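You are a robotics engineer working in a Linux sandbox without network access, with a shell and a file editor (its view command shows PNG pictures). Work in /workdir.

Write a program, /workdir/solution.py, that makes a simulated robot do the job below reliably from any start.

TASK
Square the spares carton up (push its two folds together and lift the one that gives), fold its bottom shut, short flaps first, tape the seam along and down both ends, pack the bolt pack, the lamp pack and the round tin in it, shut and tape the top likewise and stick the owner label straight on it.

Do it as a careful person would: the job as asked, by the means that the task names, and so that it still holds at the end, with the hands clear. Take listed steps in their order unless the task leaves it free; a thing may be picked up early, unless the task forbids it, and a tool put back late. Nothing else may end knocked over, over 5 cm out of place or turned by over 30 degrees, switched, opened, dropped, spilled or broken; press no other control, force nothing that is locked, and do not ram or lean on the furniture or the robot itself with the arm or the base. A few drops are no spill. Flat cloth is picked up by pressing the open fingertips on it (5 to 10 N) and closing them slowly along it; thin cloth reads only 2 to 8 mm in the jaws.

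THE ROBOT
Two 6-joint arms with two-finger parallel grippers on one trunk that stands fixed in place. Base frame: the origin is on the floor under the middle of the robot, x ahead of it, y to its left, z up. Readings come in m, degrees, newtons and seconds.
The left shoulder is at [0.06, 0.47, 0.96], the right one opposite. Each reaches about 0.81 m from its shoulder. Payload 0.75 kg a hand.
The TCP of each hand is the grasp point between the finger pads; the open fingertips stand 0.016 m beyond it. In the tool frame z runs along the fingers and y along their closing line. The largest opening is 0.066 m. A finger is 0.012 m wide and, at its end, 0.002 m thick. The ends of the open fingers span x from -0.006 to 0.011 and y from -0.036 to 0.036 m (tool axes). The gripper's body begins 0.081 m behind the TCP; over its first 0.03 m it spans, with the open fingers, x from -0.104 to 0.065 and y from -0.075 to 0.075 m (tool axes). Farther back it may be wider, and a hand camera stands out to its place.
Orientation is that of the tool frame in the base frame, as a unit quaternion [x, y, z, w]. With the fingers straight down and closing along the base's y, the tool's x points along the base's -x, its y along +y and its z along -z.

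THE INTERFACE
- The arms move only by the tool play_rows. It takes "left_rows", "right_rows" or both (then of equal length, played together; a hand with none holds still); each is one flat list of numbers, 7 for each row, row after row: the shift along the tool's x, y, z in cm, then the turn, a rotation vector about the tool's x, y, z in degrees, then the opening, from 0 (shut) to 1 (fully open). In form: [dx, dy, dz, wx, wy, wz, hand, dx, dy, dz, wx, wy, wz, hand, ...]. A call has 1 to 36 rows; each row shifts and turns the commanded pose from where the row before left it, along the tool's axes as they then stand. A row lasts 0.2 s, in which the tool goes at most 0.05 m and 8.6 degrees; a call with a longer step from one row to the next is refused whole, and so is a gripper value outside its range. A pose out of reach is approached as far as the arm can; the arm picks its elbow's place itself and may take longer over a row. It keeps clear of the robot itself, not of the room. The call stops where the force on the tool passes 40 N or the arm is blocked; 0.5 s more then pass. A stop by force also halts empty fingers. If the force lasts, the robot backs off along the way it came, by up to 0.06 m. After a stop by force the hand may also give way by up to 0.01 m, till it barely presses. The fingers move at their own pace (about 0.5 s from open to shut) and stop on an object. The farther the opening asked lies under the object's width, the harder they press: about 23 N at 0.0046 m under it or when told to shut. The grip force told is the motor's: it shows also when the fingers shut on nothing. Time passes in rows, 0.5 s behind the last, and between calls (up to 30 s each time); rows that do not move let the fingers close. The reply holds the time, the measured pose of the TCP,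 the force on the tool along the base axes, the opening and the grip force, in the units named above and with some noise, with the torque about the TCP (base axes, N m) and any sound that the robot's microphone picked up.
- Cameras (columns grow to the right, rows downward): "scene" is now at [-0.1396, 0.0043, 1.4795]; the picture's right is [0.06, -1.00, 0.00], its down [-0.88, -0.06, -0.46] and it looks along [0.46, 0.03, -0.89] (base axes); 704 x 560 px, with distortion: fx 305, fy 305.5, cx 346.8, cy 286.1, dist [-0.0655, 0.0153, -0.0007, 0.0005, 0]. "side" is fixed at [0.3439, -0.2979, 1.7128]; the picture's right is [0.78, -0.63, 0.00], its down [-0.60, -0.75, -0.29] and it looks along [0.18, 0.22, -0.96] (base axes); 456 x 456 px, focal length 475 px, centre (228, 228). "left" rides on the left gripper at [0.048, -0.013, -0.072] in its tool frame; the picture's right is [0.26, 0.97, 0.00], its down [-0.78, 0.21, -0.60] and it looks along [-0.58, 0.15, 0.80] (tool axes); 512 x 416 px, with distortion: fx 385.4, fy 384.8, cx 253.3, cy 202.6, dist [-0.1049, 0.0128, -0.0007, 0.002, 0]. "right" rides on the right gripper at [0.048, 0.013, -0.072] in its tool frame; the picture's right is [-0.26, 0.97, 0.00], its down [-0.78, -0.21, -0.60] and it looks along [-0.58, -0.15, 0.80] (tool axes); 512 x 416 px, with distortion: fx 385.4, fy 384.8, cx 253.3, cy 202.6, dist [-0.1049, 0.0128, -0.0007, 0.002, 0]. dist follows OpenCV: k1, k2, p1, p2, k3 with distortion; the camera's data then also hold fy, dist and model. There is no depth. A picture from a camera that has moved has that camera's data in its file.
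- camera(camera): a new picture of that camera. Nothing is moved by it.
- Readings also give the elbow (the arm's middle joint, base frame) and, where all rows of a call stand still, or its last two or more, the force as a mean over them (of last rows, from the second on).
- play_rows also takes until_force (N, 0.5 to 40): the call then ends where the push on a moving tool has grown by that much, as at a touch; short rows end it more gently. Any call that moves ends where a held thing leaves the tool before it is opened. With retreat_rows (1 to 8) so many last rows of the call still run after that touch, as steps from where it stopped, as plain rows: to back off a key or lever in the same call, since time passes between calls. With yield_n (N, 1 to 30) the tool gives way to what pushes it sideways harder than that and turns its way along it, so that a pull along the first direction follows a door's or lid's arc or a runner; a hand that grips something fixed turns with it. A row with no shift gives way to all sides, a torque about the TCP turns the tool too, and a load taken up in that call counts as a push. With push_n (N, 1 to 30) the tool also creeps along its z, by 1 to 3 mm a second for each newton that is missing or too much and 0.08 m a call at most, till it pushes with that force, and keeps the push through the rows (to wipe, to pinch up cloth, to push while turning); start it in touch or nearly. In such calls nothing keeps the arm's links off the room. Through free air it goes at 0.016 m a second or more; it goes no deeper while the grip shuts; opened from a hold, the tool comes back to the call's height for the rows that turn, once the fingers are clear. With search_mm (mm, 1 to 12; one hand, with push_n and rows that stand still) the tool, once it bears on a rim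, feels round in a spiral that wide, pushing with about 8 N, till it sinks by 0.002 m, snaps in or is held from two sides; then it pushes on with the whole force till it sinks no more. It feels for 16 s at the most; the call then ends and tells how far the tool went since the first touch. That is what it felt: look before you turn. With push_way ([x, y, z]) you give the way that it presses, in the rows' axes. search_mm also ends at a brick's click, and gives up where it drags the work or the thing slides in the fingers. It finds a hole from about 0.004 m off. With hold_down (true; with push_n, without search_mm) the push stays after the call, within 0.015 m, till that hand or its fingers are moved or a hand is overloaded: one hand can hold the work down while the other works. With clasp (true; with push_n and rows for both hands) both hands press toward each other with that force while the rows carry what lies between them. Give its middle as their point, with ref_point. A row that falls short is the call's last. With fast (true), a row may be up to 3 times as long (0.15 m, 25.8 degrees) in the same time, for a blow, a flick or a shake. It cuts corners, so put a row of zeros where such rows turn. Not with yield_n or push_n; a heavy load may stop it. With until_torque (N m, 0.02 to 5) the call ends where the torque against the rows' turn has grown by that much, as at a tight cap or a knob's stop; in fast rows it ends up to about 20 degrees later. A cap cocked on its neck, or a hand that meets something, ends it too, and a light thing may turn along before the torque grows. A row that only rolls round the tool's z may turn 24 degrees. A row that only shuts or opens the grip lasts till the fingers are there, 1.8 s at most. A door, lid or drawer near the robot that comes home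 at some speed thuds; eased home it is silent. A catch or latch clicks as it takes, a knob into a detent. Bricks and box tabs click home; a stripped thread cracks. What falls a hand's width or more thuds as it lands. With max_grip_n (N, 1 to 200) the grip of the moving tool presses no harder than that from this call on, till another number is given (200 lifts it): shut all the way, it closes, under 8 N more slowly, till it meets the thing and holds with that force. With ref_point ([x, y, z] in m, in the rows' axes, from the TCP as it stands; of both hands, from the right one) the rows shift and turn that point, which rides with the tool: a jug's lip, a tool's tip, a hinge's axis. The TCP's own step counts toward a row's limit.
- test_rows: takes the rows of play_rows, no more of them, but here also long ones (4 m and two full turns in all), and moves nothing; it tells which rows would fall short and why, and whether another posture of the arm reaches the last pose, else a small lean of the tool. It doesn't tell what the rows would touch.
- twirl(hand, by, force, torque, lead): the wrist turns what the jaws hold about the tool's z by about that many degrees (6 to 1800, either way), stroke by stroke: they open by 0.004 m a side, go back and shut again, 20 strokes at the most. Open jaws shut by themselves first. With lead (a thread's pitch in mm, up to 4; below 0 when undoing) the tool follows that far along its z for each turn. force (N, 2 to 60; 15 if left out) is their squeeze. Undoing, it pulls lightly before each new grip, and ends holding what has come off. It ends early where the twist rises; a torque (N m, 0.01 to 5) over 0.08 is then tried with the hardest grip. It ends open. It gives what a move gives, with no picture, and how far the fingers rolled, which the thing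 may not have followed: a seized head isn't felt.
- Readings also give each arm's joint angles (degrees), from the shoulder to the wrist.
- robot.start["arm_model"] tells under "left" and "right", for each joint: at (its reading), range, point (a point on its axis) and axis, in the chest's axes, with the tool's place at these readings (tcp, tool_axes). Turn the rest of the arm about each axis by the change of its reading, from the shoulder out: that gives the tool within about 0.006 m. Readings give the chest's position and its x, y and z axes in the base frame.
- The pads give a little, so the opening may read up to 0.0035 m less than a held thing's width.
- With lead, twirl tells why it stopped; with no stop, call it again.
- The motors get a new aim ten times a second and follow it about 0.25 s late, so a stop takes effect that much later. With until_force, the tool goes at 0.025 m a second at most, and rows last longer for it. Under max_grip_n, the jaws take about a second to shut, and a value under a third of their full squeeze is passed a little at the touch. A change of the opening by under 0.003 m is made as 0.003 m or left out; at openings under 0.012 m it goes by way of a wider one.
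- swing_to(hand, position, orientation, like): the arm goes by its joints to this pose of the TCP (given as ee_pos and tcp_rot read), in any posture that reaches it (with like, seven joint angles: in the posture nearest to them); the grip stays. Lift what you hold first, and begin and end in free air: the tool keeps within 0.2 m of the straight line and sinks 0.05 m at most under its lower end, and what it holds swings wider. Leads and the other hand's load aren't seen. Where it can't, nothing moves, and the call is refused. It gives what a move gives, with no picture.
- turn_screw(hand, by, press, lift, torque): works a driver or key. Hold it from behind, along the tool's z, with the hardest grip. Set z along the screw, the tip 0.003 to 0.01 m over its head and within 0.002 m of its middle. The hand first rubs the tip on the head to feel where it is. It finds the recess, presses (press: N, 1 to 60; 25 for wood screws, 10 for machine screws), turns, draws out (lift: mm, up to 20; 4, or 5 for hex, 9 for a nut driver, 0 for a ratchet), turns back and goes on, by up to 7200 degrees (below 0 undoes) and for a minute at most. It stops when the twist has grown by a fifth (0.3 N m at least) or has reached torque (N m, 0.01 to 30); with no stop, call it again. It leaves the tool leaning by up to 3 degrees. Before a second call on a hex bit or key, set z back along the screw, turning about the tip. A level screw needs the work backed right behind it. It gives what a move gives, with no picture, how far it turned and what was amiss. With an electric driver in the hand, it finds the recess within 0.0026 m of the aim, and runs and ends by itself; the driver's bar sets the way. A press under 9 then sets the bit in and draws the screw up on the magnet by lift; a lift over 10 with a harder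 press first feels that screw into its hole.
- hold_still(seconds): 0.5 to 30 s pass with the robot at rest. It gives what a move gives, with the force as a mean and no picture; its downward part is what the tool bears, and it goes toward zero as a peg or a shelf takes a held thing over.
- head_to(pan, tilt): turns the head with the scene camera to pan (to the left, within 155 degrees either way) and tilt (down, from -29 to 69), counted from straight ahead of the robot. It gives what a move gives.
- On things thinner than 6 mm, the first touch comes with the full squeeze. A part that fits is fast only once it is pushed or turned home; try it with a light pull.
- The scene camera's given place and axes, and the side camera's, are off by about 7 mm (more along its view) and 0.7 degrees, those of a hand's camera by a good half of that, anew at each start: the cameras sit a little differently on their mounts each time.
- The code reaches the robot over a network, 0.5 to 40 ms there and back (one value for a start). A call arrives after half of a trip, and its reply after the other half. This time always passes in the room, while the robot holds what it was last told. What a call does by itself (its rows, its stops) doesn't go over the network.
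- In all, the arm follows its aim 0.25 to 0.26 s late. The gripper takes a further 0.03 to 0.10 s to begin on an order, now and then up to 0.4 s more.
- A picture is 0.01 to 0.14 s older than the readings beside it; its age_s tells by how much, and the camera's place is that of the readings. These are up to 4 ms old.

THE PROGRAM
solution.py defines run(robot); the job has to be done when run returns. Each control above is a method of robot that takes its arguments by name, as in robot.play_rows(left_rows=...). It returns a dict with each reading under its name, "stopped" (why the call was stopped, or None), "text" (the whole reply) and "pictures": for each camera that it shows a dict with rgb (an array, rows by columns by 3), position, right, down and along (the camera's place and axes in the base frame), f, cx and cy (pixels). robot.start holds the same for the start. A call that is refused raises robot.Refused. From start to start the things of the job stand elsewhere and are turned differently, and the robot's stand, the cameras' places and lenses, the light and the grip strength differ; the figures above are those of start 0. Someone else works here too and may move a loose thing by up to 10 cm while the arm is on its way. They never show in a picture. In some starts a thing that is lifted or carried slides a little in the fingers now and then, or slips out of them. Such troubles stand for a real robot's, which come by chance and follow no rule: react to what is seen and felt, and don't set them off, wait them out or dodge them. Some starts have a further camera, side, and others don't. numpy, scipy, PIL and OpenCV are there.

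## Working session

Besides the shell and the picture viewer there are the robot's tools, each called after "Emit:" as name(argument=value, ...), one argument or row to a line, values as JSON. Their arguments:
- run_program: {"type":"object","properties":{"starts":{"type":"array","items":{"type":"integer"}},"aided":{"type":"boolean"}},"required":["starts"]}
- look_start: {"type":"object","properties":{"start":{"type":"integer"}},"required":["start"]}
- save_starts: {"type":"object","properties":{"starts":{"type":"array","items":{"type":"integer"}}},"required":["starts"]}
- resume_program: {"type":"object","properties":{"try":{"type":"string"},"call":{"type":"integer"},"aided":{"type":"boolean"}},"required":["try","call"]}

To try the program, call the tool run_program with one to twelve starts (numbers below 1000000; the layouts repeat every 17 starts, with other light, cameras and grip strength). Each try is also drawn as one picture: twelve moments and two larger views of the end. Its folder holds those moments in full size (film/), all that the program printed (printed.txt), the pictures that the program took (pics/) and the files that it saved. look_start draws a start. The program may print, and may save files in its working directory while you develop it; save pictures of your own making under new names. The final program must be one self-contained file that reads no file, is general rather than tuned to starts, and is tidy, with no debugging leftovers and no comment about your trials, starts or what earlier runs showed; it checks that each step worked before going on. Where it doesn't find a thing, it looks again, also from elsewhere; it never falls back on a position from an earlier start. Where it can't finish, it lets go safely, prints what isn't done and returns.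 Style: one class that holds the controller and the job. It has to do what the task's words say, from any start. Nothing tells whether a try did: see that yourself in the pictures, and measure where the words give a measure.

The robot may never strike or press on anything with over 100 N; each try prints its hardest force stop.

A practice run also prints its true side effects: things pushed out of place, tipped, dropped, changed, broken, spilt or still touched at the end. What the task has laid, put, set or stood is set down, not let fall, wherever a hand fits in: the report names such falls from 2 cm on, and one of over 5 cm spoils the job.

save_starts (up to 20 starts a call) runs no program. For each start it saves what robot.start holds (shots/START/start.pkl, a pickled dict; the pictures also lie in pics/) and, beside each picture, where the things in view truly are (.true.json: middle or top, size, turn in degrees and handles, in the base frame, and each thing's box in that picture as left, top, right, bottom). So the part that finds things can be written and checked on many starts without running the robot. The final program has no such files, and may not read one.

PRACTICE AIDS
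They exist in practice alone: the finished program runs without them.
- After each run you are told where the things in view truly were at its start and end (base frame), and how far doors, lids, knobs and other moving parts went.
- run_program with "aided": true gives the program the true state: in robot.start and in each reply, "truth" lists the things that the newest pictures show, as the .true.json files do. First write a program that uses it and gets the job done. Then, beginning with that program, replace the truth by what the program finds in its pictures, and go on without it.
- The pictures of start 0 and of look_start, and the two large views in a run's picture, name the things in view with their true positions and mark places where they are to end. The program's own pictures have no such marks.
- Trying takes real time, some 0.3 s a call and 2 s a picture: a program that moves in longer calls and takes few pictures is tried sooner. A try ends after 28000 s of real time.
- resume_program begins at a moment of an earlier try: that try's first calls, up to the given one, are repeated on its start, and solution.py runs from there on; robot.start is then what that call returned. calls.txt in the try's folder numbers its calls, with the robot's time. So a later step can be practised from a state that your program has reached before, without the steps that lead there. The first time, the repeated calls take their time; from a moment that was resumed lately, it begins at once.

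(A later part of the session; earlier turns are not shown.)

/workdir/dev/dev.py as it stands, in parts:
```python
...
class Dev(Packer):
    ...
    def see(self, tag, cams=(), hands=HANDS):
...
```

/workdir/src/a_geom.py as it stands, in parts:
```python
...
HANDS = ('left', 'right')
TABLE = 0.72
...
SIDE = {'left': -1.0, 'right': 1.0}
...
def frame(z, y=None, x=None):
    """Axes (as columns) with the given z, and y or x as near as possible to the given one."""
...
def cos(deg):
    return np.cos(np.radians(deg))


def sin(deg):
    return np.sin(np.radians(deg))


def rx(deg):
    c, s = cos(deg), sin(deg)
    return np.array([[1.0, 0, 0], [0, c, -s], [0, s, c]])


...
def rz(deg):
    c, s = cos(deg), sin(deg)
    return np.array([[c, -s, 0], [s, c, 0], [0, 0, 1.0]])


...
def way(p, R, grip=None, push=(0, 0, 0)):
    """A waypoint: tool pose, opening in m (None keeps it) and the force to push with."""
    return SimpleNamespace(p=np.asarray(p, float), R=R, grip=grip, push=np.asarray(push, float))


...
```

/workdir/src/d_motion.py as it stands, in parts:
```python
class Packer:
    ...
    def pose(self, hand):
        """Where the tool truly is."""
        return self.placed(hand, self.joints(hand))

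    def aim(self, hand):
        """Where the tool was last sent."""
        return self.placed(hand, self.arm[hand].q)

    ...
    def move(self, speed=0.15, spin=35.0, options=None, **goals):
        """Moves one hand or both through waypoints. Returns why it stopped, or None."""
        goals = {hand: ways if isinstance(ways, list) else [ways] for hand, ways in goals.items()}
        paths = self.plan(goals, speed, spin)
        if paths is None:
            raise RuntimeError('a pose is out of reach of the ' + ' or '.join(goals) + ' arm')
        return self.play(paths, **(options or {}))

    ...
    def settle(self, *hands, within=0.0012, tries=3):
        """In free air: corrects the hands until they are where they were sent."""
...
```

View /workdir/start0/pics/000_scene.png

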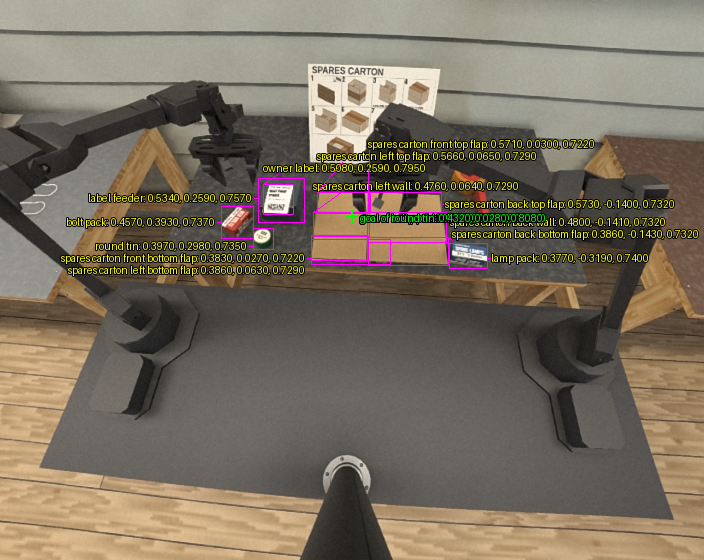

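View /workdir/runs/011_start4/pics/036_scene.png

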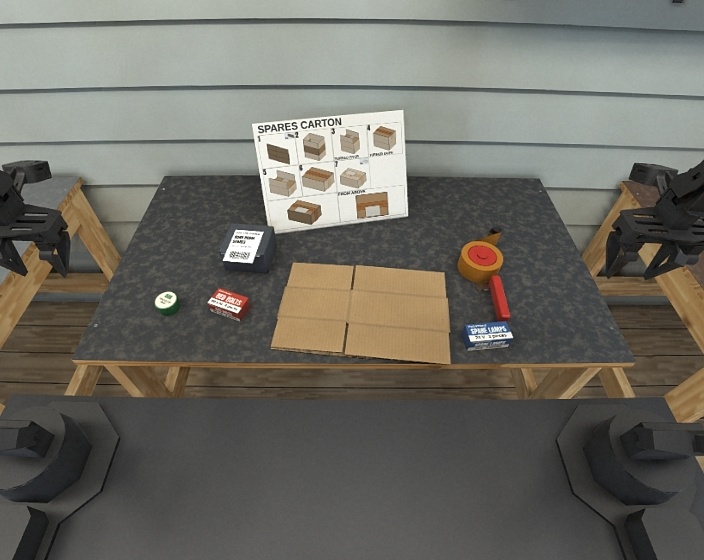

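```bash
cd /workdir && ls v | head -80; cat runs/009_start1/printed.txt | head -60
```

```text
a.png
b.png
mask_left.png
mask_right.png
#3 look L[301 448 1002]e[1 -2 2]F[6 -1 2]w66 R[299 -449 1000]e[-1 1 0]F[6 1 2]w66 | C[445 50 722] y-90.0 t0 bw178
#4 hi L[447 185 867]e[2 3 2]F[-8 6 0]w46 R[445 -262 869]e[0 -2 2]F[-8 -2 1]w46 | C[445 50 722] y-90.0 t0 bw178 lw2
#5 above L[447 179 754]e[2 -3 4]F[0 0 5]w46 R[446 -258 752]e[1 2 1]F[-4 -2 3]w46 | C[445 50 722] y-90.0 t0 bw178 lw2
#8 above L[446 179 753]e[1 -3 3]F[4 -6 9]w46 R[444 -260 751]e[-1 0 0]F[4 2 -3]w46 | C[445 50 722] y-90.0 t0 bw178 lw2
#9 down L[442 175 736]e[-3 -7 1]F[0 -4 13]w46 R[442 -260 738]e[-3 0 0]F[-5 -1 5]w46 | C[445 50 722] y-90.0 t0 bw178 lw2
#10 push L[442 175 736]e[-3 -7 1]F[-2 -3 14]w46 R[442 -247 739]e[-3 3 0]F[-4 -7 2]w46 | C[445 53 722] y-90.0 t0 bw178 lw2
#11 f8 L[442 176 736]e[-3 -6 1]F[-5 7 17]w46 R[443 -246 765]e[-2 4 3]F[6 -5 -6]w46 | C[445 54 729] y-89.0 t4 bw178 lw2
#12 f12 L[442 176 736]e[-3 -6 1]F[-5 11 18]w46 R[443 -246 765]e[-2 4 4]F[4 -10 -4]w46 | C[445 54 729] y-89.0 t4 bw178 lw2
#13 f16 L[442 176 736]e[-3 -6 1]F[-1 11 16]w46 R[443 -246 765]e[-2 4 4]F[1 -16 -5]w46 | C[445 54 729] y-89.0 t4 bw178 lw2
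#14 f20 L[442 176 736]e[-3 -6 1]F[0 16 18]w46 R[443 -246 765]e[-2 4 4]F[1 -20 -3]w46 | C[445 54 730] y-89.0 t4 bw178 lw2
#15 f24 L[442 176 736]e[-3 -6 1]F[-7 22 14]w46 R[444 -246 765]e[-1 5 4]F[6 -24 -3]w46 | C[445 54 730] y-89.0 t4 bw178 lw2
   #16 stopped in row 1 (right hand): the arm was blocked (hand on something outside); the commanded pose is now the measured one
#16 f28 L[442 176 736]e[0 0 0]F[0 0 1]w46 R[443 -247 765]e[0 0 0]F[0 -1 -1]w46 | C[445 54 730] y-89.0 t4 bw178 lw2
   #17 stopped in row 2 (right hand): the arm was blocked (hand on something outside); the commanded pose is now the measured one
#17 f32 L[442 176 736]e[0 0 0]F[3 -2 0]w46 R[446 -247 766]e[0 0 0]F[-2 -2 -2]w46 | C[446 54 730] y-89.0 t4 bw178 lw2
#19 end L[442 176 736]e[0 0 0]F[3 -2 0]w46 R[446 -247 766]e[0 0 0]F[-2 -2 -2]w46 | C[446 54 730] y-89.0 t4 bw178 lw2 rw2
```

```bash
cd /workdir && cat > dev/e7.py <<'EOF'
def lean(h, deg):
    return rx(SIDE[h] * deg) @ frame(-Z, x=[0, -SIDE[h], 0])
RESUME = ('011_start4', 32)
def main(b):
    T = b.see('go', ['scene'])
    c = np.array(T['']['centre']); c[2] = TABLE
    Q = rz(T['']['yaw'] + 90)
    dz = {'left': 0.0, 'right': 0.0}
    def tip(h, y, z, deg, push=(0, 0, 0)):
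        R = Q @ lean(h, deg)
        return way(c + Q @ [0, y, z + dz[h]] - R @ [-0.002, 0, 0.016], R, 0.046, Q @ np.array(push, float))
    b.move(left=tip('left', 0.135, 0.15, 23), right=tip('right', -0.303, 0.15, 23))
    b.move(left=tip('left', 0.135, 0.02, 23), right=tip('right', -0.303, 0.02, 23), speed=0.1)
    b.settle(*HANDS); b.see('above')
    b.move(left=tip('left', 0.135, 0.001, 23), right=tip('right', -0.303, 0.001, 23), speed=0.02)
    b.see('touch')
    for h in HANDS:
        p, R = b.pose(h)
        low = (p + R @ [0.009, 0, 0.016])[2] - TABLE
        print(h, 'low corner', low)
        dz[h] = low
    b.move(left=tip('left', 0.135, 0.007, 23), right=tip('right', -0.303, 0.0105, 23), speed=0.02)
    b.see('up')
    b.move(left=tip('left', 0.122, 0.007, 23), right=tip('right', -0.295, 0.0105, 23), speed=0.02)
    b.move(left=tip('left', 0.122, 0.0043, 23, (0, 0, -4)), speed=0.02)
    b.see('near')
    for f in (4, 8, 12, 16, 20):
        L = tip('left', 0.122, 0.0043, 23, (0, -f * 0.8, -4))
        b.move(left=L, right=[tip('right', -0.288, 0.0105, 23, (0, f, 0))] * 2, speed=0.02)
        b.see(f'f{f}')
        b.move(left=L, right=tip('right', -0.287, 0.03, 23, (0, f, 1)), speed=0.02)
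        T = b.see(f'f{f} lift')
        if T['back wall']['now'] < 174: break
        b.move(left=L, right=tip('right', -0.288, 0.0105, 23, (0, f, 0)), speed=0.02)
    b.see('end', ['left', 'right'])
EOF
./mk dev/e7.py
```

```text
(no output)
```

Emit:
resume_program(
  try="011_start4",
  call=32,
  aided=true,
)

```text
start 4: the program ran to its end; ended at 75 s after 27 calls; force stops 0; side effects: spares carton is still touched; picture: runs/012_start4/film.png
truly, at the start (base frame, m): spares carton middle [0.472, 0.027, 0.722], turned -96.0 degrees; bolt pack middle [0.464, 0.27, 0.737], turned -111.0 degrees; spares carton inside top [0.428, 0.032, 0.808], turned -96.0 degrees; lamp pack middle [0.375, -0.337, 0.74], turned -84.0 degrees; round tin middle [0.466, 0.425, 0.735], turned -114.0 degrees; owner label middle [0.61, 0.249, 0.795], turned -96.0 degrees; spares carton left bottom flap middle [0.387, 0.072, 0.729], turned to 0.0 degrees (shut 90.0, open 0.0); spares carton left wall middle [0.476, 0.062, 0.729], turned to 2.0 degrees (shut 90.0, open 0.0); spares carton front bottom flap middle [0.379, 0.037, 0.722], turned to 0.0 degrees (shut 90.0, open 0.0); label feeder middle [0.635, 0.247, 0.757], turned -96.0 degrees; spares carton back bottom flap middle [0.361, -0.132, 0.732], turned to 0.0 degrees (shut 90.0, open 0.0); spares carton right bottom flap middle [0.361, -0.167, 0.725], turned to -0.0 degrees (shut 90.0, open 0.0); spares carton left top flap middle [0.565, 0.052, 0.729], turned to 0.0 degrees (shut 90.0, open 0.0); spares carton back wall middle [0.454, -0.142, 0.732], turned to 178.0 degrees (shut 90.0, open 0.0); spares carton front top flap middle [0.566, 0.017, 0.722], turned to 0.0 degrees (shut 90.0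, open 0.0); spares carton back top flap middle [0.547, -0.152, 0.732], turned to 0.0 degrees (shut 90.0, open 0.0)
truly, at the end (base frame, m): spares carton middle [0.45, -0.026, 0.725], turned -91.0 degrees; bolt pack middle [0.464, 0.27, 0.737], turned -111.0 degrees; spares carton inside top [0.405, -0.027, 0.811], turned -91.0 degrees; lamp pack middle [0.37, -0.362, 0.74], turned -91.0 degrees; round tin middle [0.466, 0.425, 0.735], turned -114.0 degrees; owner label middle [0.61, 0.249, 0.795], turned -96.0 degrees; spares carton back wall middle [0.448, -0.196, 0.73], turned to 178.0 degrees (shut 90.0, open 0.0); spares carton right bottom flap middle [0.358, -0.23, 0.723], turned to -0.0 degrees (shut 90.0, open 0.0); spares carton back bottom flap middle [0.354, -0.195, 0.73], turned to 0.0 degrees (shut 90.0, open 0.0); spares carton left wall middle [0.45, 0.009, 0.732], turned to 2.0 degrees (shut 90.0, open 0.0); spares carton back top flap middle [0.542, -0.197, 0.73], turned to 0.0 degrees (shut 90.0, open 0.0); spares carton left top flap middle [0.54, 0.008, 0.732], turned to 0.0 degrees (shut 90.0, open 0.0); spares carton left bottom flap middle [0.36, 0.01, 0.732], turned to 0.0 degrees (shut 90.0, open 0.0); spares carton front top flap middle [0.544, -0.027, 0.725], turned to -0.0 degrees (shut 90.0, open 0.0); spares carton front bottom flap middle [0.356, -0.025, 0.725], turned to -0.0 degrees (shut 90.0, open 0.0); red tape gun middle [0.565, -0.376, 0.749], turned -3.0 degrees
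truly, parts that move: spares carton left bottom flap turns from 90 (shut) to 0 (open) degrees: 0 at the start, 0 to 0 on the way, 0 at the end; spares carton left wall turns from 90 (shut) to 0 (open) degrees: 2 at the start, 2 to 2 on the way, 2 at the end; spares carton front bottom flap turns from 90 (shut) to 0 (open) degrees: 0 at the start, 0 to 0 on the way, -0 at the end; spares carton back bottom flap turns from 90 (shut) to 0 (open) degrees: 0 at the start, 0 to 0 on the way, 0 at the end; spares carton right bottom flap turns from 90 (shut) to 0 (open) degrees: -0 at the start, -0 to -0 on the way, -0 at the end; spares carton left top flap turns from 90 (shut) to 0 (open) degrees: 0 at the start, 0 to 0 on the way, 0 at the end; spares carton back wall turns from 90 (shut) to 0 (open) degrees: 178 at the start, 178 to 178 on the way, 178 at the end; spares carton front top flap turns from 90 (shut) to 0 (open) degrees: 0 at the start, 0 to 0 on the way, -0 at the end
#33 go L[292 474 1053]e[-2 0 -3]F[4 1 1]w66 R[295 -463 1058]e[-1 1 -1]F[4 0 1]w66 | C[472 27 722] y-96.0 t0
#38 above L[486 170 752]e[-1 1 -2]F[3 0 -2]w46 R[440 -284 754]e[0 -1 0]F[0 0 2]w46 | C[472 27 722] y-96.0 t0 bw178 lw2
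#39 touch L[487 170 738]e[0 1 3]F[-11 7 11]w45 R[442 -283 741]e[3 -1 6]F[-8 -6 18]w47 | C[472 27 722] y-96.0 t0 bw178 lw2
left low corner -0.00011516516664955567
right low corner 0.0023346677926645576
#40 up L[488 169 742]e[1 0 2]F[8 -3 -5]w46 R[441 -285 746]e[1 -3 -1]F[6 1 -6]w46 | C[472 27 722] y-96.0 t0 bw178 lw2
#42 near L[485 159 738]e[-1 3 0]F[-9 6 12]w46 R[441 -277 746]e[1 -3 -1]F[-4 -2 2]w46 | C[472 27 722] y-96.0 t0 bw178 lw2
#43 f4 L[486 159 738]e[1 2 0]F[-7 8 11]w46 R[441 -266 747]e[0 1 0]F[-6 -6 3]w46 | C[473 30 722] y-96.0 t0 bw178 lw2
#44 f4 lift L[486 159 738]e[1 2 0]F[-6 9 11]w46 R[441 -257 770]e[0 10 4]F[6 2 -4]w46 | C[472 30 722] y-96.0 t0 bw178 lw2
#46 f8 L[486 158 738]e[1 2 0]F[-5 11 10]w46 R[437 -251 750]e[-4 17 3]F[-4 -2 2]w46 | C[473 30 725] y-96.0 t2 bw178 lw2
#47 f8 lift L[486 157 738]e[1 0 0]F[-3 9 10]w46 R[440 -248 772]e[-2 18 6]F[6 2 -4]w46 | C[473 29 725] y-96.0 t2 bw178 lw2
#49 f12 L[476 140 738]e[-10 -16 0]F[-4 5 4]w46 R[434 -241 751]e[-7 26 4]F[-4 -2 2]w46 | C[465 10 725] y-94.0 t2 bw178 lw2
#50 f12 lift L[475 138 738]e[-11 -19 0]F[-4 7 7]w46 R[436 -239 775]e[-5 28 8]F[5 1 -4]w46 | C[464 8 725] y-94.0 t2 bw178 lw2
#52 f16 L[463 122 738]e[-22 -34 0]F[-4 4 5]w46 R[431 -231 754]e[-10 37 7]F[-3 -1 3]w46 | C[458 -10 725] y-93.0 t1 bw178 lw2
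#53 f16 lift L[463 122 738]e[-22 -34 0]F[-1 4 5]w46 R[433 -229 777]e[-9 37 11]F[6 2 -5]w46 | C[458 -10 725] y-93.0 t1 bw178 lw2
#55 f20 L[450 109 738]e[-35 -48 0]F[-5 5 3]w46 R[429 -222 757]e[-12 45 10]F[-6 -3 2]w46 | C[450 -25 725] y-91.0 t1 bw178 lw2
#56 f20 lift L[451 109 738]e[-35 -48 0]F[-4 4 4]w46 R[430 -220 778]e[-12 47 12]F[5 2 -5]w46 | C[450 -26 725] y-91.0 t1 bw178 lw2
#59 end L[451 109 738]e[-35 -48 0]F[-5 5 3]w46 R[427 -221 758]e[-15 46 11]F[-5 -3 4]w46 | C[450 -26 725] y-91.0 t1 bw178 lw2
```

```bash
cd /workdir && cat > dev/e8.py <<'EOF'
def lean(h, deg):
    return rx(SIDE[h] * deg) @ frame(-Z, x=[0, -SIDE[h], 0])
RESUME = ('012_start4', 42)
def main(b):
    T = b.see('go', ['scene'])
    c = np.array(T['']['centre']); c[2] = TABLE
    Q = rz(T['']['yaw'] + 90)
    dz = {'left': 0.0, 'right': 0.0023}
    def tip(h, y, z, deg, push=(0, 0, 0)):
        R = Q @ lean(h, deg)
        return way(c + Q @ [0, y, z + dz[h]] - R @ [-0.002, 0, 0.016], R, 0.046, Q @ np.array(push, float))
    b.move(right=[tip('right', -0.30, 0.01, 8), tip('right', -0.297, 0.004, 8)], speed=0.03)
    b.see('near')
    for f in (6, 10, 14, 18, 22):
        L = tip('left', 0.122, 0.0043, 23, (0, -f * 0.8, -4))
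        b.move(left=L, right=[tip('right', -0.290, 0.004, 8, (0, f, 0))] * 2, speed=0.02)
        b.see(f'f{f}')
        b.move(left=L, right=tip('right', -0.289, 0.025, 8, (0, f, 1)), speed=0.02)
        T = b.see(f'f{f} lift')
        if T['back wall']['now'] < 174 or (b.pose('right')[0] - b.aim('right')[0])[1] > 0.01: break
        b.move(left=L, right=tip('right', -0.290, 0.004, 8, (0, f, 0)), speed=0.02)
    b.see('end', ['left', 'right'])
EOF
./mk dev/e8.py; cat runs/012_start4/calls.txt | sed -n '30,46p' | cut -c1-100
```

```text
30 30.8 s camera
31 32.5 s play_rows
32 41.5 s camera
33 41.6 s camera
34 45.1 s play_rows
35 47.0 s play_rows
36 47.8 s play_rows
37 48.5 s play_rows
38 49.2 s play_rows
39 50.8 s play_rows
40 52.0 s play_rows
41 53.3 s play_rows
42 54.0 s play_rows
43 55.2 s play_rows
44 56.7 s play_rows
45 58.3 s play_rows
46 59.2 s play_rows
```

Emit:
resume_program(
  try="012_start4",
  call=42,
  aided=true,
)

```text
start 4: the program ran to its end; ended at 68 s after 12 calls; force stops 0; side effects: spares carton is still touched; spares carton right is still touched; spares carton left is still touched; spares carton back is still touched; picture: runs/013_start4/film.png
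truly, at the start (base frame, m): spares carton middle [0.472, 0.027, 0.722], turned -96.0 degrees; bolt pack middle [0.464, 0.27, 0.737], turned -111.0 degrees; spares carton inside top [0.428, 0.032, 0.808], turned -96.0 degrees; lamp pack middle [0.375, -0.337, 0.74], turned -84.0 degrees; round tin middle [0.466, 0.425, 0.735], turned -114.0 degrees; owner label middle [0.61, 0.249, 0.795], turned -96.0 degrees; spares carton left bottom flap middle [0.387, 0.072, 0.729], turned to 0.0 degrees (shut 90.0, open 0.0); spares carton left wall middle [0.476, 0.062, 0.729], turned to 2.0 degrees (shut 90.0, open 0.0); spares carton front bottom flap middle [0.379, 0.037, 0.722], turned to 0.0 degrees (shut 90.0, open 0.0); label feeder middle [0.635, 0.247, 0.757], turned -96.0 degrees; spares carton back bottom flap middle [0.361, -0.132, 0.732], turned to 0.0 degrees (shut 90.0, open 0.0); spares carton right bottom flap middle [0.361, -0.167, 0.725], turned to -0.0 degrees (shut 90.0, open 0.0); spares carton left top flap middle [0.565, 0.052, 0.729], turned to 0.0 degrees (shut 90.0, open 0.0); spares carton back wall middle [0.454, -0.142, 0.732], turned to 178.0 degrees (shut 90.0, open 0.0); spares carton front top flap middle [0.566, 0.017, 0.722], turned to 0.0 degrees (shut 90.0, open 0.0); spares carton back top flap middle [0.547, -0.152, 0.732], turned to 0.0 degrees (shut 90.0, open 0.0)
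truly, at the end (base frame, m): spares carton middle [0.472, 0.03, 0.722], turned -96.0 degrees; bolt pack middle [0.464, 0.27, 0.737], turned -111.0 degrees; spares carton inside top [0.428, 0.034, 0.809], turned -96.0 degrees; lamp pack middle [0.373, -0.337, 0.74], turned -83.0 degrees; round tin middle [0.466, 0.425, 0.735], turned -114.0 degrees; owner label middle [0.61, 0.249, 0.795], turned -96.0 degrees; spares carton left wall middle [0.475, 0.066, 0.741], turned to 10.2 degrees (shut 90.0, open 0.0); spares carton right wall middle [0.452, -0.173, 0.737], turned to 10.2 degrees (shut 90.0, open 0.0); spares carton back wall middle [0.456, -0.137, 0.756], turned to 169.8 degrees (shut 90.0, open 0.0); spares carton left top flap middle [0.565, 0.058, 0.741], turned to 0.0 degrees (shut 90.0, open 0.0); spares carton right top flap middle [0.542, -0.182, 0.737], turned to 0.0 degrees (shut 90.0, open 0.0); spares carton right bottom flap middle [0.363, -0.165, 0.737], turned to -0.0 degrees (shut 90.0, open 0.0); spares carton left bottom flap middle [0.386, 0.075, 0.742], turned to 0.0 degrees (shut 90.0, open 0.0); spares carton back top flap middle [0.549, -0.146, 0.756], turned to 0.0 degrees (shut 90.0, open 0.0); spares carton back bottom flap middle [0.362, -0.128, 0.756], turned to 0.0 degrees (shut 90.0, open 0.0); spares carton front top flap middle [0.565, 0.021, 0.722], turned to 0.1 degrees (shut 90.0, open 0.0)
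truly, parts that move: spares carton left bottom flap turns from 90 (shut) to 0 (open) degrees: 0 at the start, 0 to 0 on the way, 0 at the end; spares carton left wall turns from 90 (shut) to 0 (open) degrees: 2 at the start, 2 to 10.2 on the way, 10.2 at the end; spares carton front bottom flap turns from 90 (shut) to 0 (open) degrees: 0 at the start, 0 to 0 on the way, 0 at the end; spares carton back bottom flap turns from 90 (shut) to 0 (open) degrees: 0 at the start, 0 to 0 on the way, 0 at the end; spares carton right bottom flap turns from 90 (shut) to 0 (open) degrees: -0 at the start, -0 to -0 on the way, -0 at the end; spares carton left top flap turns from 90 (shut) to 0 (open) degrees: 0 at the start, 0 to 0 on the way, 0 at the end; spares carton back wall turns from 90 (shut) to 0 (open) degrees: 178 at the start, 169.8 to 178 on the way, 169.8 at the end; spares carton front top flap turns from 90 (shut) to 0 (open) degrees: 0 at the start, 0 to 0.1 on the way, 0.1 at the end
#43 go L[485 159 738]e[-1 3 0]F[-9 7 12]w46 R[441 -277 746]e[1 -3 -1]F[-3 -3 3]w46 | C[472 27 722] y-96.0 t0 bw178 lw2 rw2
#44 near L[485 159 738]e[-1 3 0]F[-9 6 12]w46 R[441 -274 741]e[1 -2 -1]F[-5 -3 3]w46 | C[472 27 722] y-96.0 t0 bw178 lw2 rw2
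#45 f6 L[487 158 738]e[1 2 0]F[-6 9 9]w46 R[441 -263 742]e[0 2 0]F[-6 -9 2]w46 | C[471 30 722] y-96.0 t0 bw178 lw2 rw2
#46 f6 lift L[487 158 738]e[1 2 0]F[-6 10 8]w46 R[444 -263 765]e[3 2 2]F[5 -4 -4]w46 | C[472 30 729] y-95.0 t3 bw178 lw2 rw2
#48 f10 L[487 158 738]e[1 2 0]F[-5 13 9]w46 R[443 -264 743]e[1 2 1]F[-5 -13 2]w46 | C[471 30 722] y-96.0 t0 bw178 lw2 rw2
#49 f10 lift L[487 158 738]e[1 2 0]F[-4 14 10]w46 R[444 -263 764]e[3 2 2]F[1 -9 -5]w46 | C[472 30 729] y-95.0 t3 bw178 lw2 rw2
#51 f14 L[487 158 738]e[1 2 0]F[-2 16 9]w46 R[444 -264 745]e[3 2 3]F[-4 -17 2]w46 | C[472 30 722] y-95.0 t0 bw177 lw3 rw3
#52 f14 lift L[487 158 738]e[1 2 0]F[-2 16 9]w46 R[444 -261 767]e[3 3 4]F[-2 -15 -4]w46 | C[472 30 722] y-96.0 t0 bw170 lw10 rw10
#54 end L[487 158 738]e[1 2 0]F[-2 16 9]w46 R[444 -261 767]e[3 3 4]F[-2 -15 -4]w46 | C[472 30 722] y-96.0 t0 bw170 lw10 rw10
```

```bash
cd /workdir
cat > dev/e9.py <<'EOF'
def lean(h, deg):
    return rx(SIDE[h] * deg) @ frame(-Z, x=[0, -SIDE[h], 0])
RESUME = ('013_start4', 52)
def main(b):
    T = b.see('go', ['scene'])
    c = np.array(T['']['centre']); c[2] = TABLE
    Q = rz(T['']['yaw'] + 90)
    dz = {'left': 0.0, 'right': 0.0023}
    def tip(h, y, z, deg, push=(0, 0, 0)):
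        R = Q @ lean(h, deg)
        return way(c + Q @ [0, y, z + dz[h]] - R @ [-0.002, 0, 0.016], R, 0.046, Q @ np.array(push, float))
    def arc(a, f=0, out=0):
        R = Q @ lean('right', np.interp(a, [60, 125], [8, 25]))
        depth = np.interp(a, [10, 40], [0.007, 0.018])
        at = [0, -0.12 - (0.17 + out) * cos(a) - 0.0035 * sin(a), 0.007 + (0.17 + out) * sin(a) + 0.0023]
        return way(c + Q @ at - R @ [-0.002 - 0.396 * depth, 0, 0.016 - depth], R, 0.046, Q @ np.array([0, f, 0.]))
    f = lambda a: np.interp(a, [10, 20, 45], [12, 5, 2])
    A = [15, 20, 25, 30]
    b.move(left=[tip('left', 0.122, 0.0043, 23, (0, -f(a) * 0.8, -4)) for a in A], right=[arc(a, f(a)) for a in A], speed=0.06)
    b.see('30')
    A = [35, 40, 45, 50, 55, 60]
    b.move(left=[tip('left', 0.122, 0.0043, 23, (0, -f(a) * 0.8, -4)) for a in A], right=[arc(a, f(a)) for a in A], speed=0.08)
    b.see('60', ['scene'])
    b.move(left=[tip('left', 0.125, 0.02, 23), tip('left', 0.16, 0.08, 23), tip('left', 0.3, 0.2, 30)])
    b.see('left off')
    a0 = 60
    for top in (75, 90, 105, 120):
        b.move(right=[arc(a) for a in np.arange(a0 + 5, top + 1, 5)], speed=0.08)
        b.see(f'{top}', hands=['right'])
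        for a0 in (top - 15, top - 30):
            b.move(right=[arc(a) for a in np.arange(a0 + 10, a0 - 1, -5)], speed=0.08)
            b.see(f' back {a0}', hands=['right'])
    b.see('end', ['scene', 'left'])
EOF
./mk dev/e9.py
```

```text
(no output)
```

Emit:
resume_program(
  try="013_start4",
  call=52,
  aided=true,
)

```text
start 4: the program ran to its end; ended at 92 s after 19 calls; force stops 0; side effects: none; picture: runs/014_start4/film.png
truly, at the start (base frame, m): spares carton middle [0.472, 0.027, 0.722], turned -96.0 degrees; bolt pack middle [0.464, 0.27, 0.737], turned -111.0 degrees; spares carton inside top [0.428, 0.032, 0.808], turned -96.0 degrees; lamp pack middle [0.375, -0.337, 0.74], turned -84.0 degrees; round tin middle [0.466, 0.425, 0.735], turned -114.0 degrees; owner label middle [0.61, 0.249, 0.795], turned -96.0 degrees; spares carton left bottom flap middle [0.387, 0.072, 0.729], turned to 0.0 degrees (shut 90.0, open 0.0); spares carton left wall middle [0.476, 0.062, 0.729], turned to 2.0 degrees (shut 90.0, open 0.0); spares carton front bottom flap middle [0.379, 0.037, 0.722], turned to 0.0 degrees (shut 90.0, open 0.0); label feeder middle [0.635, 0.247, 0.757], turned -96.0 degrees; spares carton back bottom flap middle [0.361, -0.132, 0.732], turned to 0.0 degrees (shut 90.0, open 0.0); spares carton right bottom flap middle [0.361, -0.167, 0.725], turned to -0.0 degrees (shut 90.0, open 0.0); spares carton left top flap middle [0.565, 0.052, 0.729], turned to 0.0 degrees (shut 90.0, open 0.0); spares carton back wall middle [0.454, -0.142, 0.732], turned to 178.0 degrees (shut 90.0, open 0.0); spares carton front top flap middle [0.566, 0.017, 0.722], turned to 0.0 degrees (shut 90.0, open 0.0);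 spares carton back top flap middle [0.547, -0.152, 0.732], turned to 0.0 degrees (shut 90.0, open 0.0)
truly, at the end (base frame, m): spares carton middle [0.464, 0.064, 0.722], turned -91.0 degrees; bolt pack middle [0.464, 0.27, 0.737], turned -111.0 degrees; spares carton inside top [0.42, 0.065, 0.808], turned -91.0 degrees; lamp pack middle [0.373, -0.337, 0.74], turned -83.0 degrees; round tin middle [0.466, 0.425, 0.735], turned -114.0 degrees; owner label middle [0.61, 0.249, 0.795], turned -96.0 degrees; spares carton back wall middle [0.46, -0.104, 0.749], turned to 172.3 degrees (shut 90.0, open 0.0); spares carton back bottom flap middle [0.367, -0.102, 0.748], turned to 0.1 degrees (shut 90.0, open 0.0); spares carton back top flap middle [0.554, -0.107, 0.749], turned to 0.1 degrees (shut 90.0, open 0.0); spares carton right bottom flap middle [0.37, -0.138, 0.733], turned to 0.3 degrees (shut 90.0, open 0.0); label feeder middle [0.635, 0.247, 0.757], turned -96.0 degrees; spares carton front bottom flap middle [0.371, 0.066, 0.722], turned to 0.4 degrees (shut 90.0, open 0.0); spares carton left wall middle [0.465, 0.1, 0.737], turned to 7.7 degrees (shut 90.0, open 0.0); spares carton front top flap middle [0.558, 0.062, 0.722], turned to 0.3 degrees (shut 90.0, open 0.0); spares carton left bottom flap middle [0.375, 0.102, 0.737], turned to 0.1 degrees (shut 90.0, open 0.0); spares carton left top flap middle [0.555, 0.098, 0.737], turned to 0.2 degrees (shut 90.0, open 0.0)
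truly, parts that move: spares carton left bottom flap turns from 90 (shut) to 0 (open) degrees: 0 at the start, 0 to 0.1 on the way, 0.1 at the end; spares carton left wall turns from 90 (shut) to 0 (open) degrees: 2 at the start, 2 to 53.5 on the way, 7.7 at the end; spares carton front bottom flap turns from 90 (shut) to 0 (open) degrees: 0 at the start, 0 to 0.4 on the way, 0.4 at the end; spares carton back bottom flap turns from 90 (shut) to 0 (open) degrees: 0 at the start, 0 to 0.1 on the way, 0.1 at the end; spares carton right bottom flap turns from 90 (shut) to 0 (open) degrees: -0 at the start, -0 to 0.3 on the way, 0.3 at the end; spares carton left top flap turns from 90 (shut) to 0 (open) degrees: 0 at the start, 0 to 0.2 on the way, 0.2 at the end; spares carton back wall turns from 90 (shut) to 0 (open) degrees: 178 at the start, 126.5 to 178 on the way, 172.3 at the end; spares carton front top flap turns from 90 (shut) to 0 (open) degrees: 0 at the start, 0 to 0.3 on the way, 0.3 at the end
#53 go L[487 158 738]e[1 2 0]F[-2 16 8]w46 R[444 -261 767]e[3 3 4]F[-1 -15 -5]w46 | C[472 30 722] y-96.0 t0 bw170 lw10 rw10
#54 30 L[486 160 738]e[0 0 0]F[8 -2 3]w46 R[446 -254 813]e[3 -9 -2]F[-2 -8 -5]w46 | C[471 31 736] y-95.0 t6 bw170 lw10 rw10
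#56 60 L[489 168 738]e[4 9 0]F[3 3 5]w46 R[452 -190 873]e[2 -4 0]F[-8 -9 2]w46 | C[473 38 723] y-96.0 t0 bw126 lw54 rw54
#57 left off L[503 339 931]e[-1 1 -2]F[0 0 -4]w46 R[448 -183 873]e[-1 2 0]F[-5 -4 1]w46 | C[464 64 722] y-91.0 t0 bw172 rw8
#58 75 R[455 -147 890]e[1 -2 0]F[-6 -5 0]w46 | C[464 64 722] y-91.0 t0 bw172 lw8 rw8
#59 back 60 R[451 -187 874]e[2 -1 1]F[8 6 -3]w46 | C[464 64 722] y-91.0 t0 bw172 rw8
#60 back 45 R[446 -222 847]e[0 -2 1]F[8 6 -3]w46 | C[464 64 722] y-91.0 t0 bw172 lw8 rw8
#61 90 R[460 -104 894]e[2 -3 -1]F[-7 -6 0]w46 | C[464 64 722] y-91.0 t0 bw172 lw8 rw8
#62 back 75 R[454 -149 890]e[1 -4 0]F[3 4 -2]w46 | C[464 64 722] y-91.0 t0 bw172 lw8 rw8
#63 back 60 R[450 -188 874]e[1 -2 1]F[7 6 -1]w46 | C[464 64 722] y-91.0 t0 bw172 rw8
#64 105 R[465 -60 888]e[2 -3 0]F[-7 -7 0]w46 | C[464 64 722] y-91.0 t0 bw172 lw8 rw8
#65 back 90 R[460 -104 894]e[2 -3 -1]F[8 8 -1]w46 | C[464 64 722] y-91.0 t0 bw172 lw8 rw8
#66 back 75 R[454 -146 891]e[1 -1 1]F[8 6 -2]w46 | C[464 64 722] y-91.0 t0 bw172 lw8 rw8
#67 120 R[470 -18 872]e[3 -3 1]F[-9 -9 0]w46 | C[464 64 722] y-91.0 t0 bw172 lw8 rw8
#68 back 105 R[465 -60 888]e[2 -3 0]F[8 8 -2]w46 | C[464 64 722] y-91.0 t0 bw172 lw8 rw8
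#69 back 90 R[459 -105 894]e[1 -4 -1]F[9 7 -1]w46 | C[464 64 722] y-91.0 t0 bw172 lw8 rw8
#71 end L[505 339 936]e[1 1 3]F[3 0 -2]w46 R[459 -105 894]e[1 -4 -1]F[9 7 -1]w46 | C[464 64 722] y-91.0 t0 bw172 lw8 rw8
```

```bash
cd /workdir && cat > dev/e10.py <<'EOF'
def lean(h, deg):
    return rx(SIDE[h] * deg) @ frame(-Z, x=[0, -SIDE[h], 0])
RESUME = ('014_start4', 56)
def main(b):
    T = b.see('go', ['scene'])
    c = np.array(T['']['centre']); c[2] = TABLE
    Q = rz(T['']['yaw'] + 90)
    def left(a, s, deg, f=2):
        R = Q @ lean('left', deg)
        return way(c + Q @ [0, 0.12 - s * cos(a) + 0.002, 0.007 + s * sin(a)] - R @ [-0.002, 0, 0.016], R, 0.046, Q @ np.array([0, -f, 0.]))
    def arc(a, f=2, out=0):
        R = Q @ lean('right', np.interp(a, [55, 70, 130], [8, 20, 35]))
        depth = np.interp(a, [10, 40], [0.007, 0.018])
        at = [0, -0.12 - (0.17 + out) * cos(a) - 0.0035 * sin(a), 0.007 + (0.17 + out) * sin(a) + 0.0023]
        return way(c + Q @ at - R @ [-0.002 - 0.396 * depth, 0, 0.016 - depth], R, 0.046, Q @ np.array([0, f, 0.]))
    b.move(left=left(55, 0, 23), right=arc(55), speed=0.03)
    c += Q @ [0, -0.07, 0]
    b.move(left=left(55, 0, 23), right=arc(55), speed=0.05); b.see('moved')
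    b.move(left=left(55, 0.008, 50), right=arc(55), speed=0.05); b.see('leant')
    a0 = 55
    for top, s, deg in ((80, 0.008, 50), (92, 0.008, 50), (105, 0.02, 62), (120, 0.045, 74)):
        A = np.linspace(a0, top, 6)
        b.move(left=[left(a, s, deg) for a in A], right=[arc(a) for a in A], speed=0.08)
        b.see(f'{top}', ['scene'])
        for a0 in (top - 15, top - 30):
            A = np.arange(a0 + 10, a0 - 1, -5)
            b.move(left=[left(a, s, deg, 0) for a in A], right=[arc(a, 0) for a in A], speed=0.08)
            b.see(f' back {a0}')
    b.see('end', ['scene', 'left'])
EOF
./mk dev/e10.py
```

```text
(no output)
```

Emit:
resume_program(
  try="014_start4",
  call=56,
  aided=true,
)

```text
start 4: the program ran to its end; ended at 96 s after 22 calls; force stops 0; side effects: spares carton right is still touched; spares carton left is still touched; picture: runs/015_start4/film.png
truly, at the start (base frame, m): spares carton middle [0.472, 0.027, 0.722], turned -96.0 degrees; bolt pack middle [0.464, 0.27, 0.737], turned -111.0 degrees; spares carton inside top [0.428, 0.032, 0.808], turned -96.0 degrees; lamp pack middle [0.375, -0.337, 0.74], turned -84.0 degrees; round tin middle [0.466, 0.425, 0.735], turned -114.0 degrees; owner label middle [0.61, 0.249, 0.795], turned -96.0 degrees; spares carton left bottom flap middle [0.387, 0.072, 0.729], turned to 0.0 degrees (shut 90.0, open 0.0); spares carton left wall middle [0.476, 0.062, 0.729], turned to 2.0 degrees (shut 90.0, open 0.0); spares carton front bottom flap middle [0.379, 0.037, 0.722], turned to 0.0 degrees (shut 90.0, open 0.0); label feeder middle [0.635, 0.247, 0.757], turned -96.0 degrees; spares carton back bottom flap middle [0.361, -0.132, 0.732], turned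 to 0.0 degrees (shut 90.0, open 0.0); spares carton right bottom flap middle [0.361, -0.167, 0.725], turned to -0.0 degrees (shut 90.0, open 0.0); spares carton left top flap middle [0.565, 0.052, 0.729], turned to 0.0 degrees (shut 90.0, open 0.0); spares carton back wall middle [0.454, -0.142, 0.732], turned to 178.0 degrees (shut 90.0, open 0.0); spares carton front top flap middle [0.566, 0.017, 0.722], turned to 0.0 degrees (shut 90.0, open 0.0); spares carton back top flap middle [0.547, -0.152, 0.732], turned to 0.0 degrees (shut 90.0, open 0.0)
truly, at the end (base frame, m): spares carton middle [0.474, -0.006, 0.772], turned -96.0 degrees; bolt pack middle [0.463, 0.274, 0.737], turned -112.0 degrees; spares carton inside top [0.434, 0.034, 0.85], turned -96.0 degrees; lamp pack middle [0.373, -0.337, 0.74], turned -83.0 degrees; round tin middle [0.466, 0.425, 0.735], turned -114.0 degrees; owner label middle [0.616, 0.258, 0.795], turned -105.0 degrees; spares carton right wall middle [0.46, -0.142, 0.904], turned to 47.6 degrees (shut 90.0, open 0.0); spares carton left wall middle [0.483, 0.079, 0.805], turned to 47.6 degrees (shut 90.0, open 0.0); spares carton right bottom flap middle [0.371, -0.132, 0.903], turned to 0.0 degrees (shut 90.0, open 0.0); spares carton left bottom flap middle [0.394, 0.088, 0.805], turned to 0.0 degrees (shut 90.0, open 0.0); spares carton right top flap middle [0.55, -0.151, 0.903], turned to -0.0 degrees (shut 90.0, open 0.0); spares carton left top flap middle [0.573, 0.07, 0.805], turned to 0.1 degrees (shut 90.0, open 0.0); spares carton back wall middle [0.469, -0.056, 0.937], turned to 132.4 degrees (shut 90.0, open 0.0); spares carton front bottom flap middle [0.381, 0.004, 0.772], turned to 0.1 degrees (shut 90.0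, open 0.0); spares carton front top flap middle [0.568, -0.016, 0.772], turned to 0.2 degrees (shut 90.0, open 0.0); spares carton back bottom flap middle [0.376, -0.046, 0.937], turned to 0.0 degrees (shut 90.0, open 0.0)
truly, parts that move: spares carton left bottom flap turns from 90 (shut) to 0 (open) degrees: 0 at the start, 0 to 0 on the way, 0 at the end; spares carton left wall turns from 90 (shut) to 0 (open) degrees: 2 at the start, 2 to 80.4 on the way, 47.6 at the end; spares carton front bottom flap turns from 90 (shut) to 0 (open) degrees: 0 at the start, 0 to 0.1 on the way, 0.1 at the end; spares carton back bottom flap turns from 90 (shut) to 0 (open) degrees: 0 at the start, 0 to 0 on the way, 0 at the end; spares carton right bottom flap turns from 90 (shut) to 0 (open) degrees: -0 at the start, -0 to -0 on the way, 0 at the end; spares carton left top flap turns from 90 (shut) to 0 (open) degrees: 0 at the start, 0 to 0.1 on the way, 0.1 at the end; spares carton back wall turns from 90 (shut) to 0 (open) degrees: 178 at the start, 99.6 to 178 on the way, 132.4 at the end; spares carton front top flap turns from 90 (shut) to 0 (open) degrees: 0 at the start, 0 to 0.3 on the way, 0.2 at the end
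#57 go L[489 168 738]e[3 9 0]F[3 3 4]w46 R[452 -190 873]e[3 -4 0]F[-6 -9 1]w46 | C[473 38 723] y-96.0 t0 bw126 lw54 rw54
#59 moved L[481 104 738]e[2 7 -3]F[-9 10 3]w46 R[442 -260 866]e[1 -1 1]F[5 1 -1]w46 | C[465 -26 723] y-96.0 t0 bw130 lw50 rw50
#60 leant L[481 105 738]e[1 6 -4]F[3 3 1]w46 R[442 -262 867]e[1 -3 2]F[4 0 0]w46 | C[465 -29 725] y-96.0 t1 bw128 lw52 rw52
#62 80 L[479 105 740]e[0 3 -4]F[8 -3 -8]w46 R[452 -195 895]e[3 -3 3]F[-5 -6 4]w46 | C[465 -30 726] y-95.0 t2 bw100 lw80 rw80
#63 back 65 L[480 105 741]e[0 5 -2]F[-4 4 1]w46 R[446 -238 879]e[1 -4 0]F[7 2 -2]w46 | C[464 -30 727] y-96.0 t2 bw116 lw64 rw64
#64 back 50 L[479 103 739]e[0 5 -3]F[-7 5 4]w46 R[441 -273 856]e[0 -2 0]F[0 0 2]w46 | C[464 -32 726] y-96.0 t2 bw131 lw49 rw49
#66 92 L[476 103 742]e[-4 -1 -2]F[8 -2 -7]w46 R[453 -156 894]e[1 0 0]F[-6 -4 1]w46 | C[461 -25 775] y-96.0 t20 bw116 lw64 rw64
#67 back 77 L[478 102 745]e[-2 0 1]F[-4 2 1]w46 R[449 -204 889]e[1 -4 -1]F[6 4 -3]w46 | C[463 -28 772] y-96.0 t18 bw129 lw51 rw51
#68 back 62 L[480 101 743]e[1 2 0]F[-8 5 4]w46 R[444 -244 876]e[1 -2 1]F[2 0 1]w46 | C[464 -30 745] y-96.0 t11 bw130 lw50 rw50
#70 105 L[484 115 753]e[4 5 1]F[9 1 -6]w46 R[466 -126 890]e[10 -9 3]F[-7 -10 4]w46 | C[471 -6 782] y-95.0 t30 bw127 lw53 rw53
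#71 back 90 L[481 108 753]e[1 3 1]F[-4 3 0]w46 R[456 -165 893]e[4 -3 -1]F[7 5 -2]w46 | C[469 -15 772] y-96.0 t25 bw130 lw50 rw50
#72 back 75 L[481 103 751]e[1 3 -1]F[-6 5 5]w46 R[450 -208 887]e[2 -3 -2]F[7 3 -3]w46 | C[469 -22 759] y-96.0 t18 bw132 lw48 rw48
#74 120 L[492 142 775]e[10 14 6]F[-6 12 10]w46 R[481 -104 874]e[20 -28 4]F[-12 -25 12]w47 | C[487 22 774] y-95.0 t26 bw127 lw53 rw53
#75 back 105 L[483 122 775]e[2 4 2]F[-1 3 -2]w46 R[460 -120 886]e[4 -3 -2]F[7 5 -3]w46 | C[475 3 780] y-97.0 t29 bw129 lw51 rw51
#76 back 90 L[481 109 777]e[1 3 3]F[-3 2 0]w46 R[454 -166 891]e[2 -4 -2]F[8 5 -2]w46 | C[474 -6 772] y-96.0 t25 bw132 lw48 rw48
#78 end L[481 109 777]e[1 3 3]F[-3 2 0]w46 R[454 -166 891]e[2 -4 -2]F[8 5 -2]w46 | C[474 -6 772] y-96.0 t25 bw132 lw48 rw48
```

View /workdir/runs/015_start4/film.png

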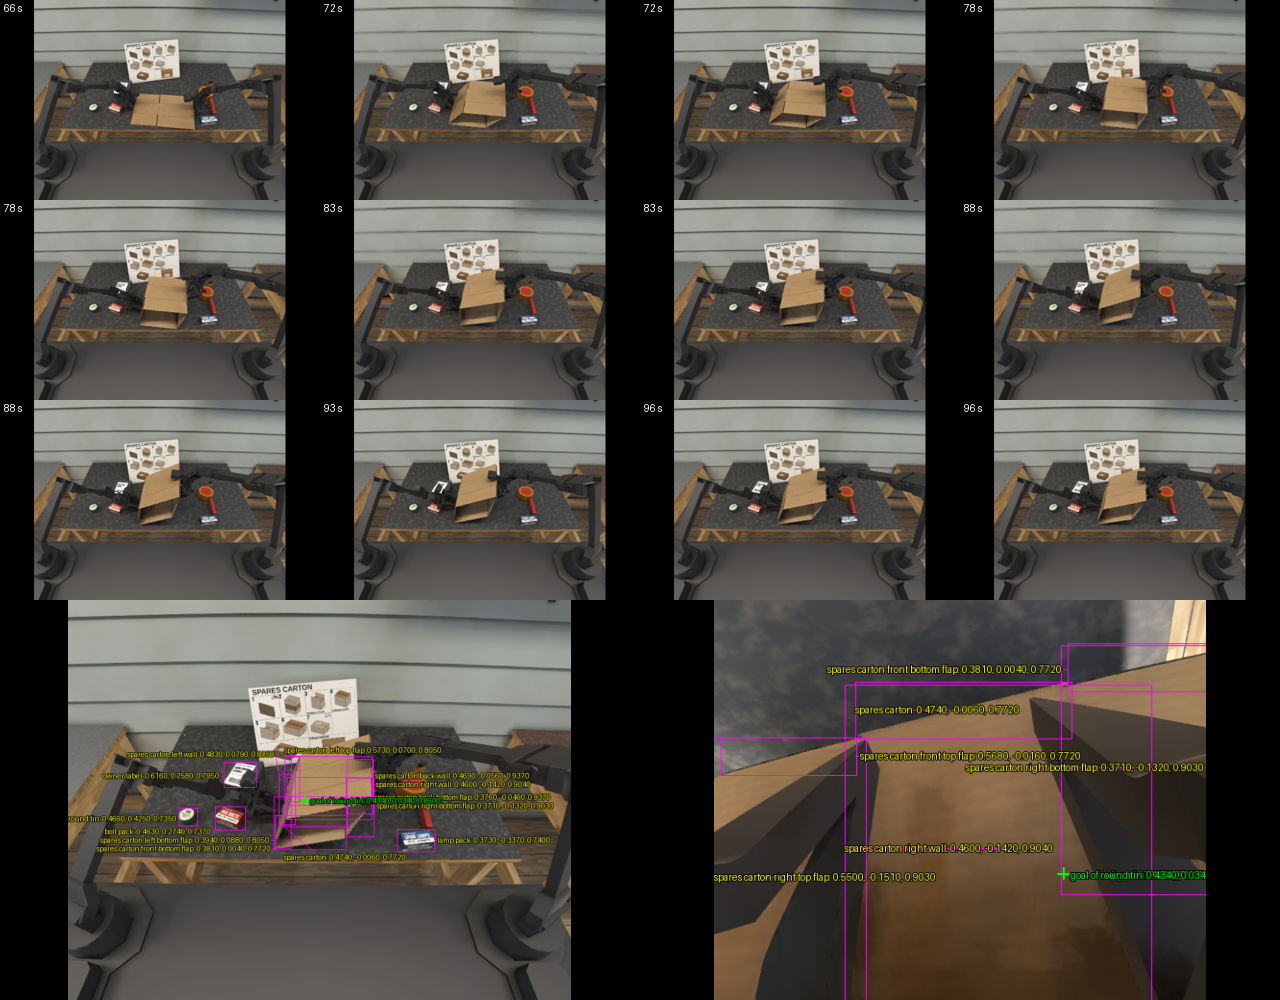

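```bash
cd /workdir && cat > dev/e10.py <<'EOF'
def lean(h, deg):
    return rx(SIDE[h] * deg) @ frame(-Z, x=[0, -SIDE[h], 0])
RESUME = ('014_start4', 56)
def main(b):
    T = b.see('go', ['scene'])
    c = np.array(T['']['centre']); c[2] = TABLE
    Q = rz(T['']['yaw'] + 90)
    def left(a, s, deg, f=2):
        R = Q @ lean('left', deg)
        return way(c + Q @ [0, 0.12 - s * cos(a) + 0.002, 0.007 + s * sin(a)] - R @ [-0.002, 0, 0.016], R, 0.046, Q @ np.array([0, -f, 0.]))
    def arc(a, f=2, out=0):
        R = Q @ lean('right', np.interp(a, [55, 70, 130], [8, 0, 0]))
        depth = np.interp(a, [10, 40], [0.007, 0.018])
        at = [0, -0.12 - (0.17 + out) * cos(a) - 0.0035 * sin(a), 0.007 + (0.17 + out) * sin(a) + 0.0023]
        return way(c + Q @ at - R @ [-0.002 - 0.396 * depth, 0, 0.016 - depth], R, 0.046, Q @ np.array([0, f, 0.]))
    b.move(left=left(55, 0, 23), right=arc(55), speed=0.03)
    c += Q @ [0, -0.13, 0]
    b.move(left=left(55, 0, 23), right=arc(55), speed=0.05); b.see('moved')
    b.move(left=left(55, 0.008, 50), right=arc(55), speed=0.05); b.see('leant')
    a0 = 55
    for top, s, deg in ((95, 0.008, 50), (110, 0.03, 66), (125, 0.06, 78)):
        A = np.linspace(a0, top, 8)
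        b.move(left=[left(a, s, deg) for a in A], right=[arc(a) for a in A], speed=0.08)
        b.see(f'{top}', ['scene'])
        for a0 in (top - 15, top - 30, top - 45, top - 60):
            A = np.arange(a0 + 10, a0 - 1, -5)
            b.move(left=[left(a, s, deg, 0) for a in A], right=[arc(a, 0) for a in A], speed=0.08)
            b.see(f' back {a0}', hands=[])
    b.see('end', ['scene'])
EOF
./mk dev/e10.py
```

```text
(no output)
```

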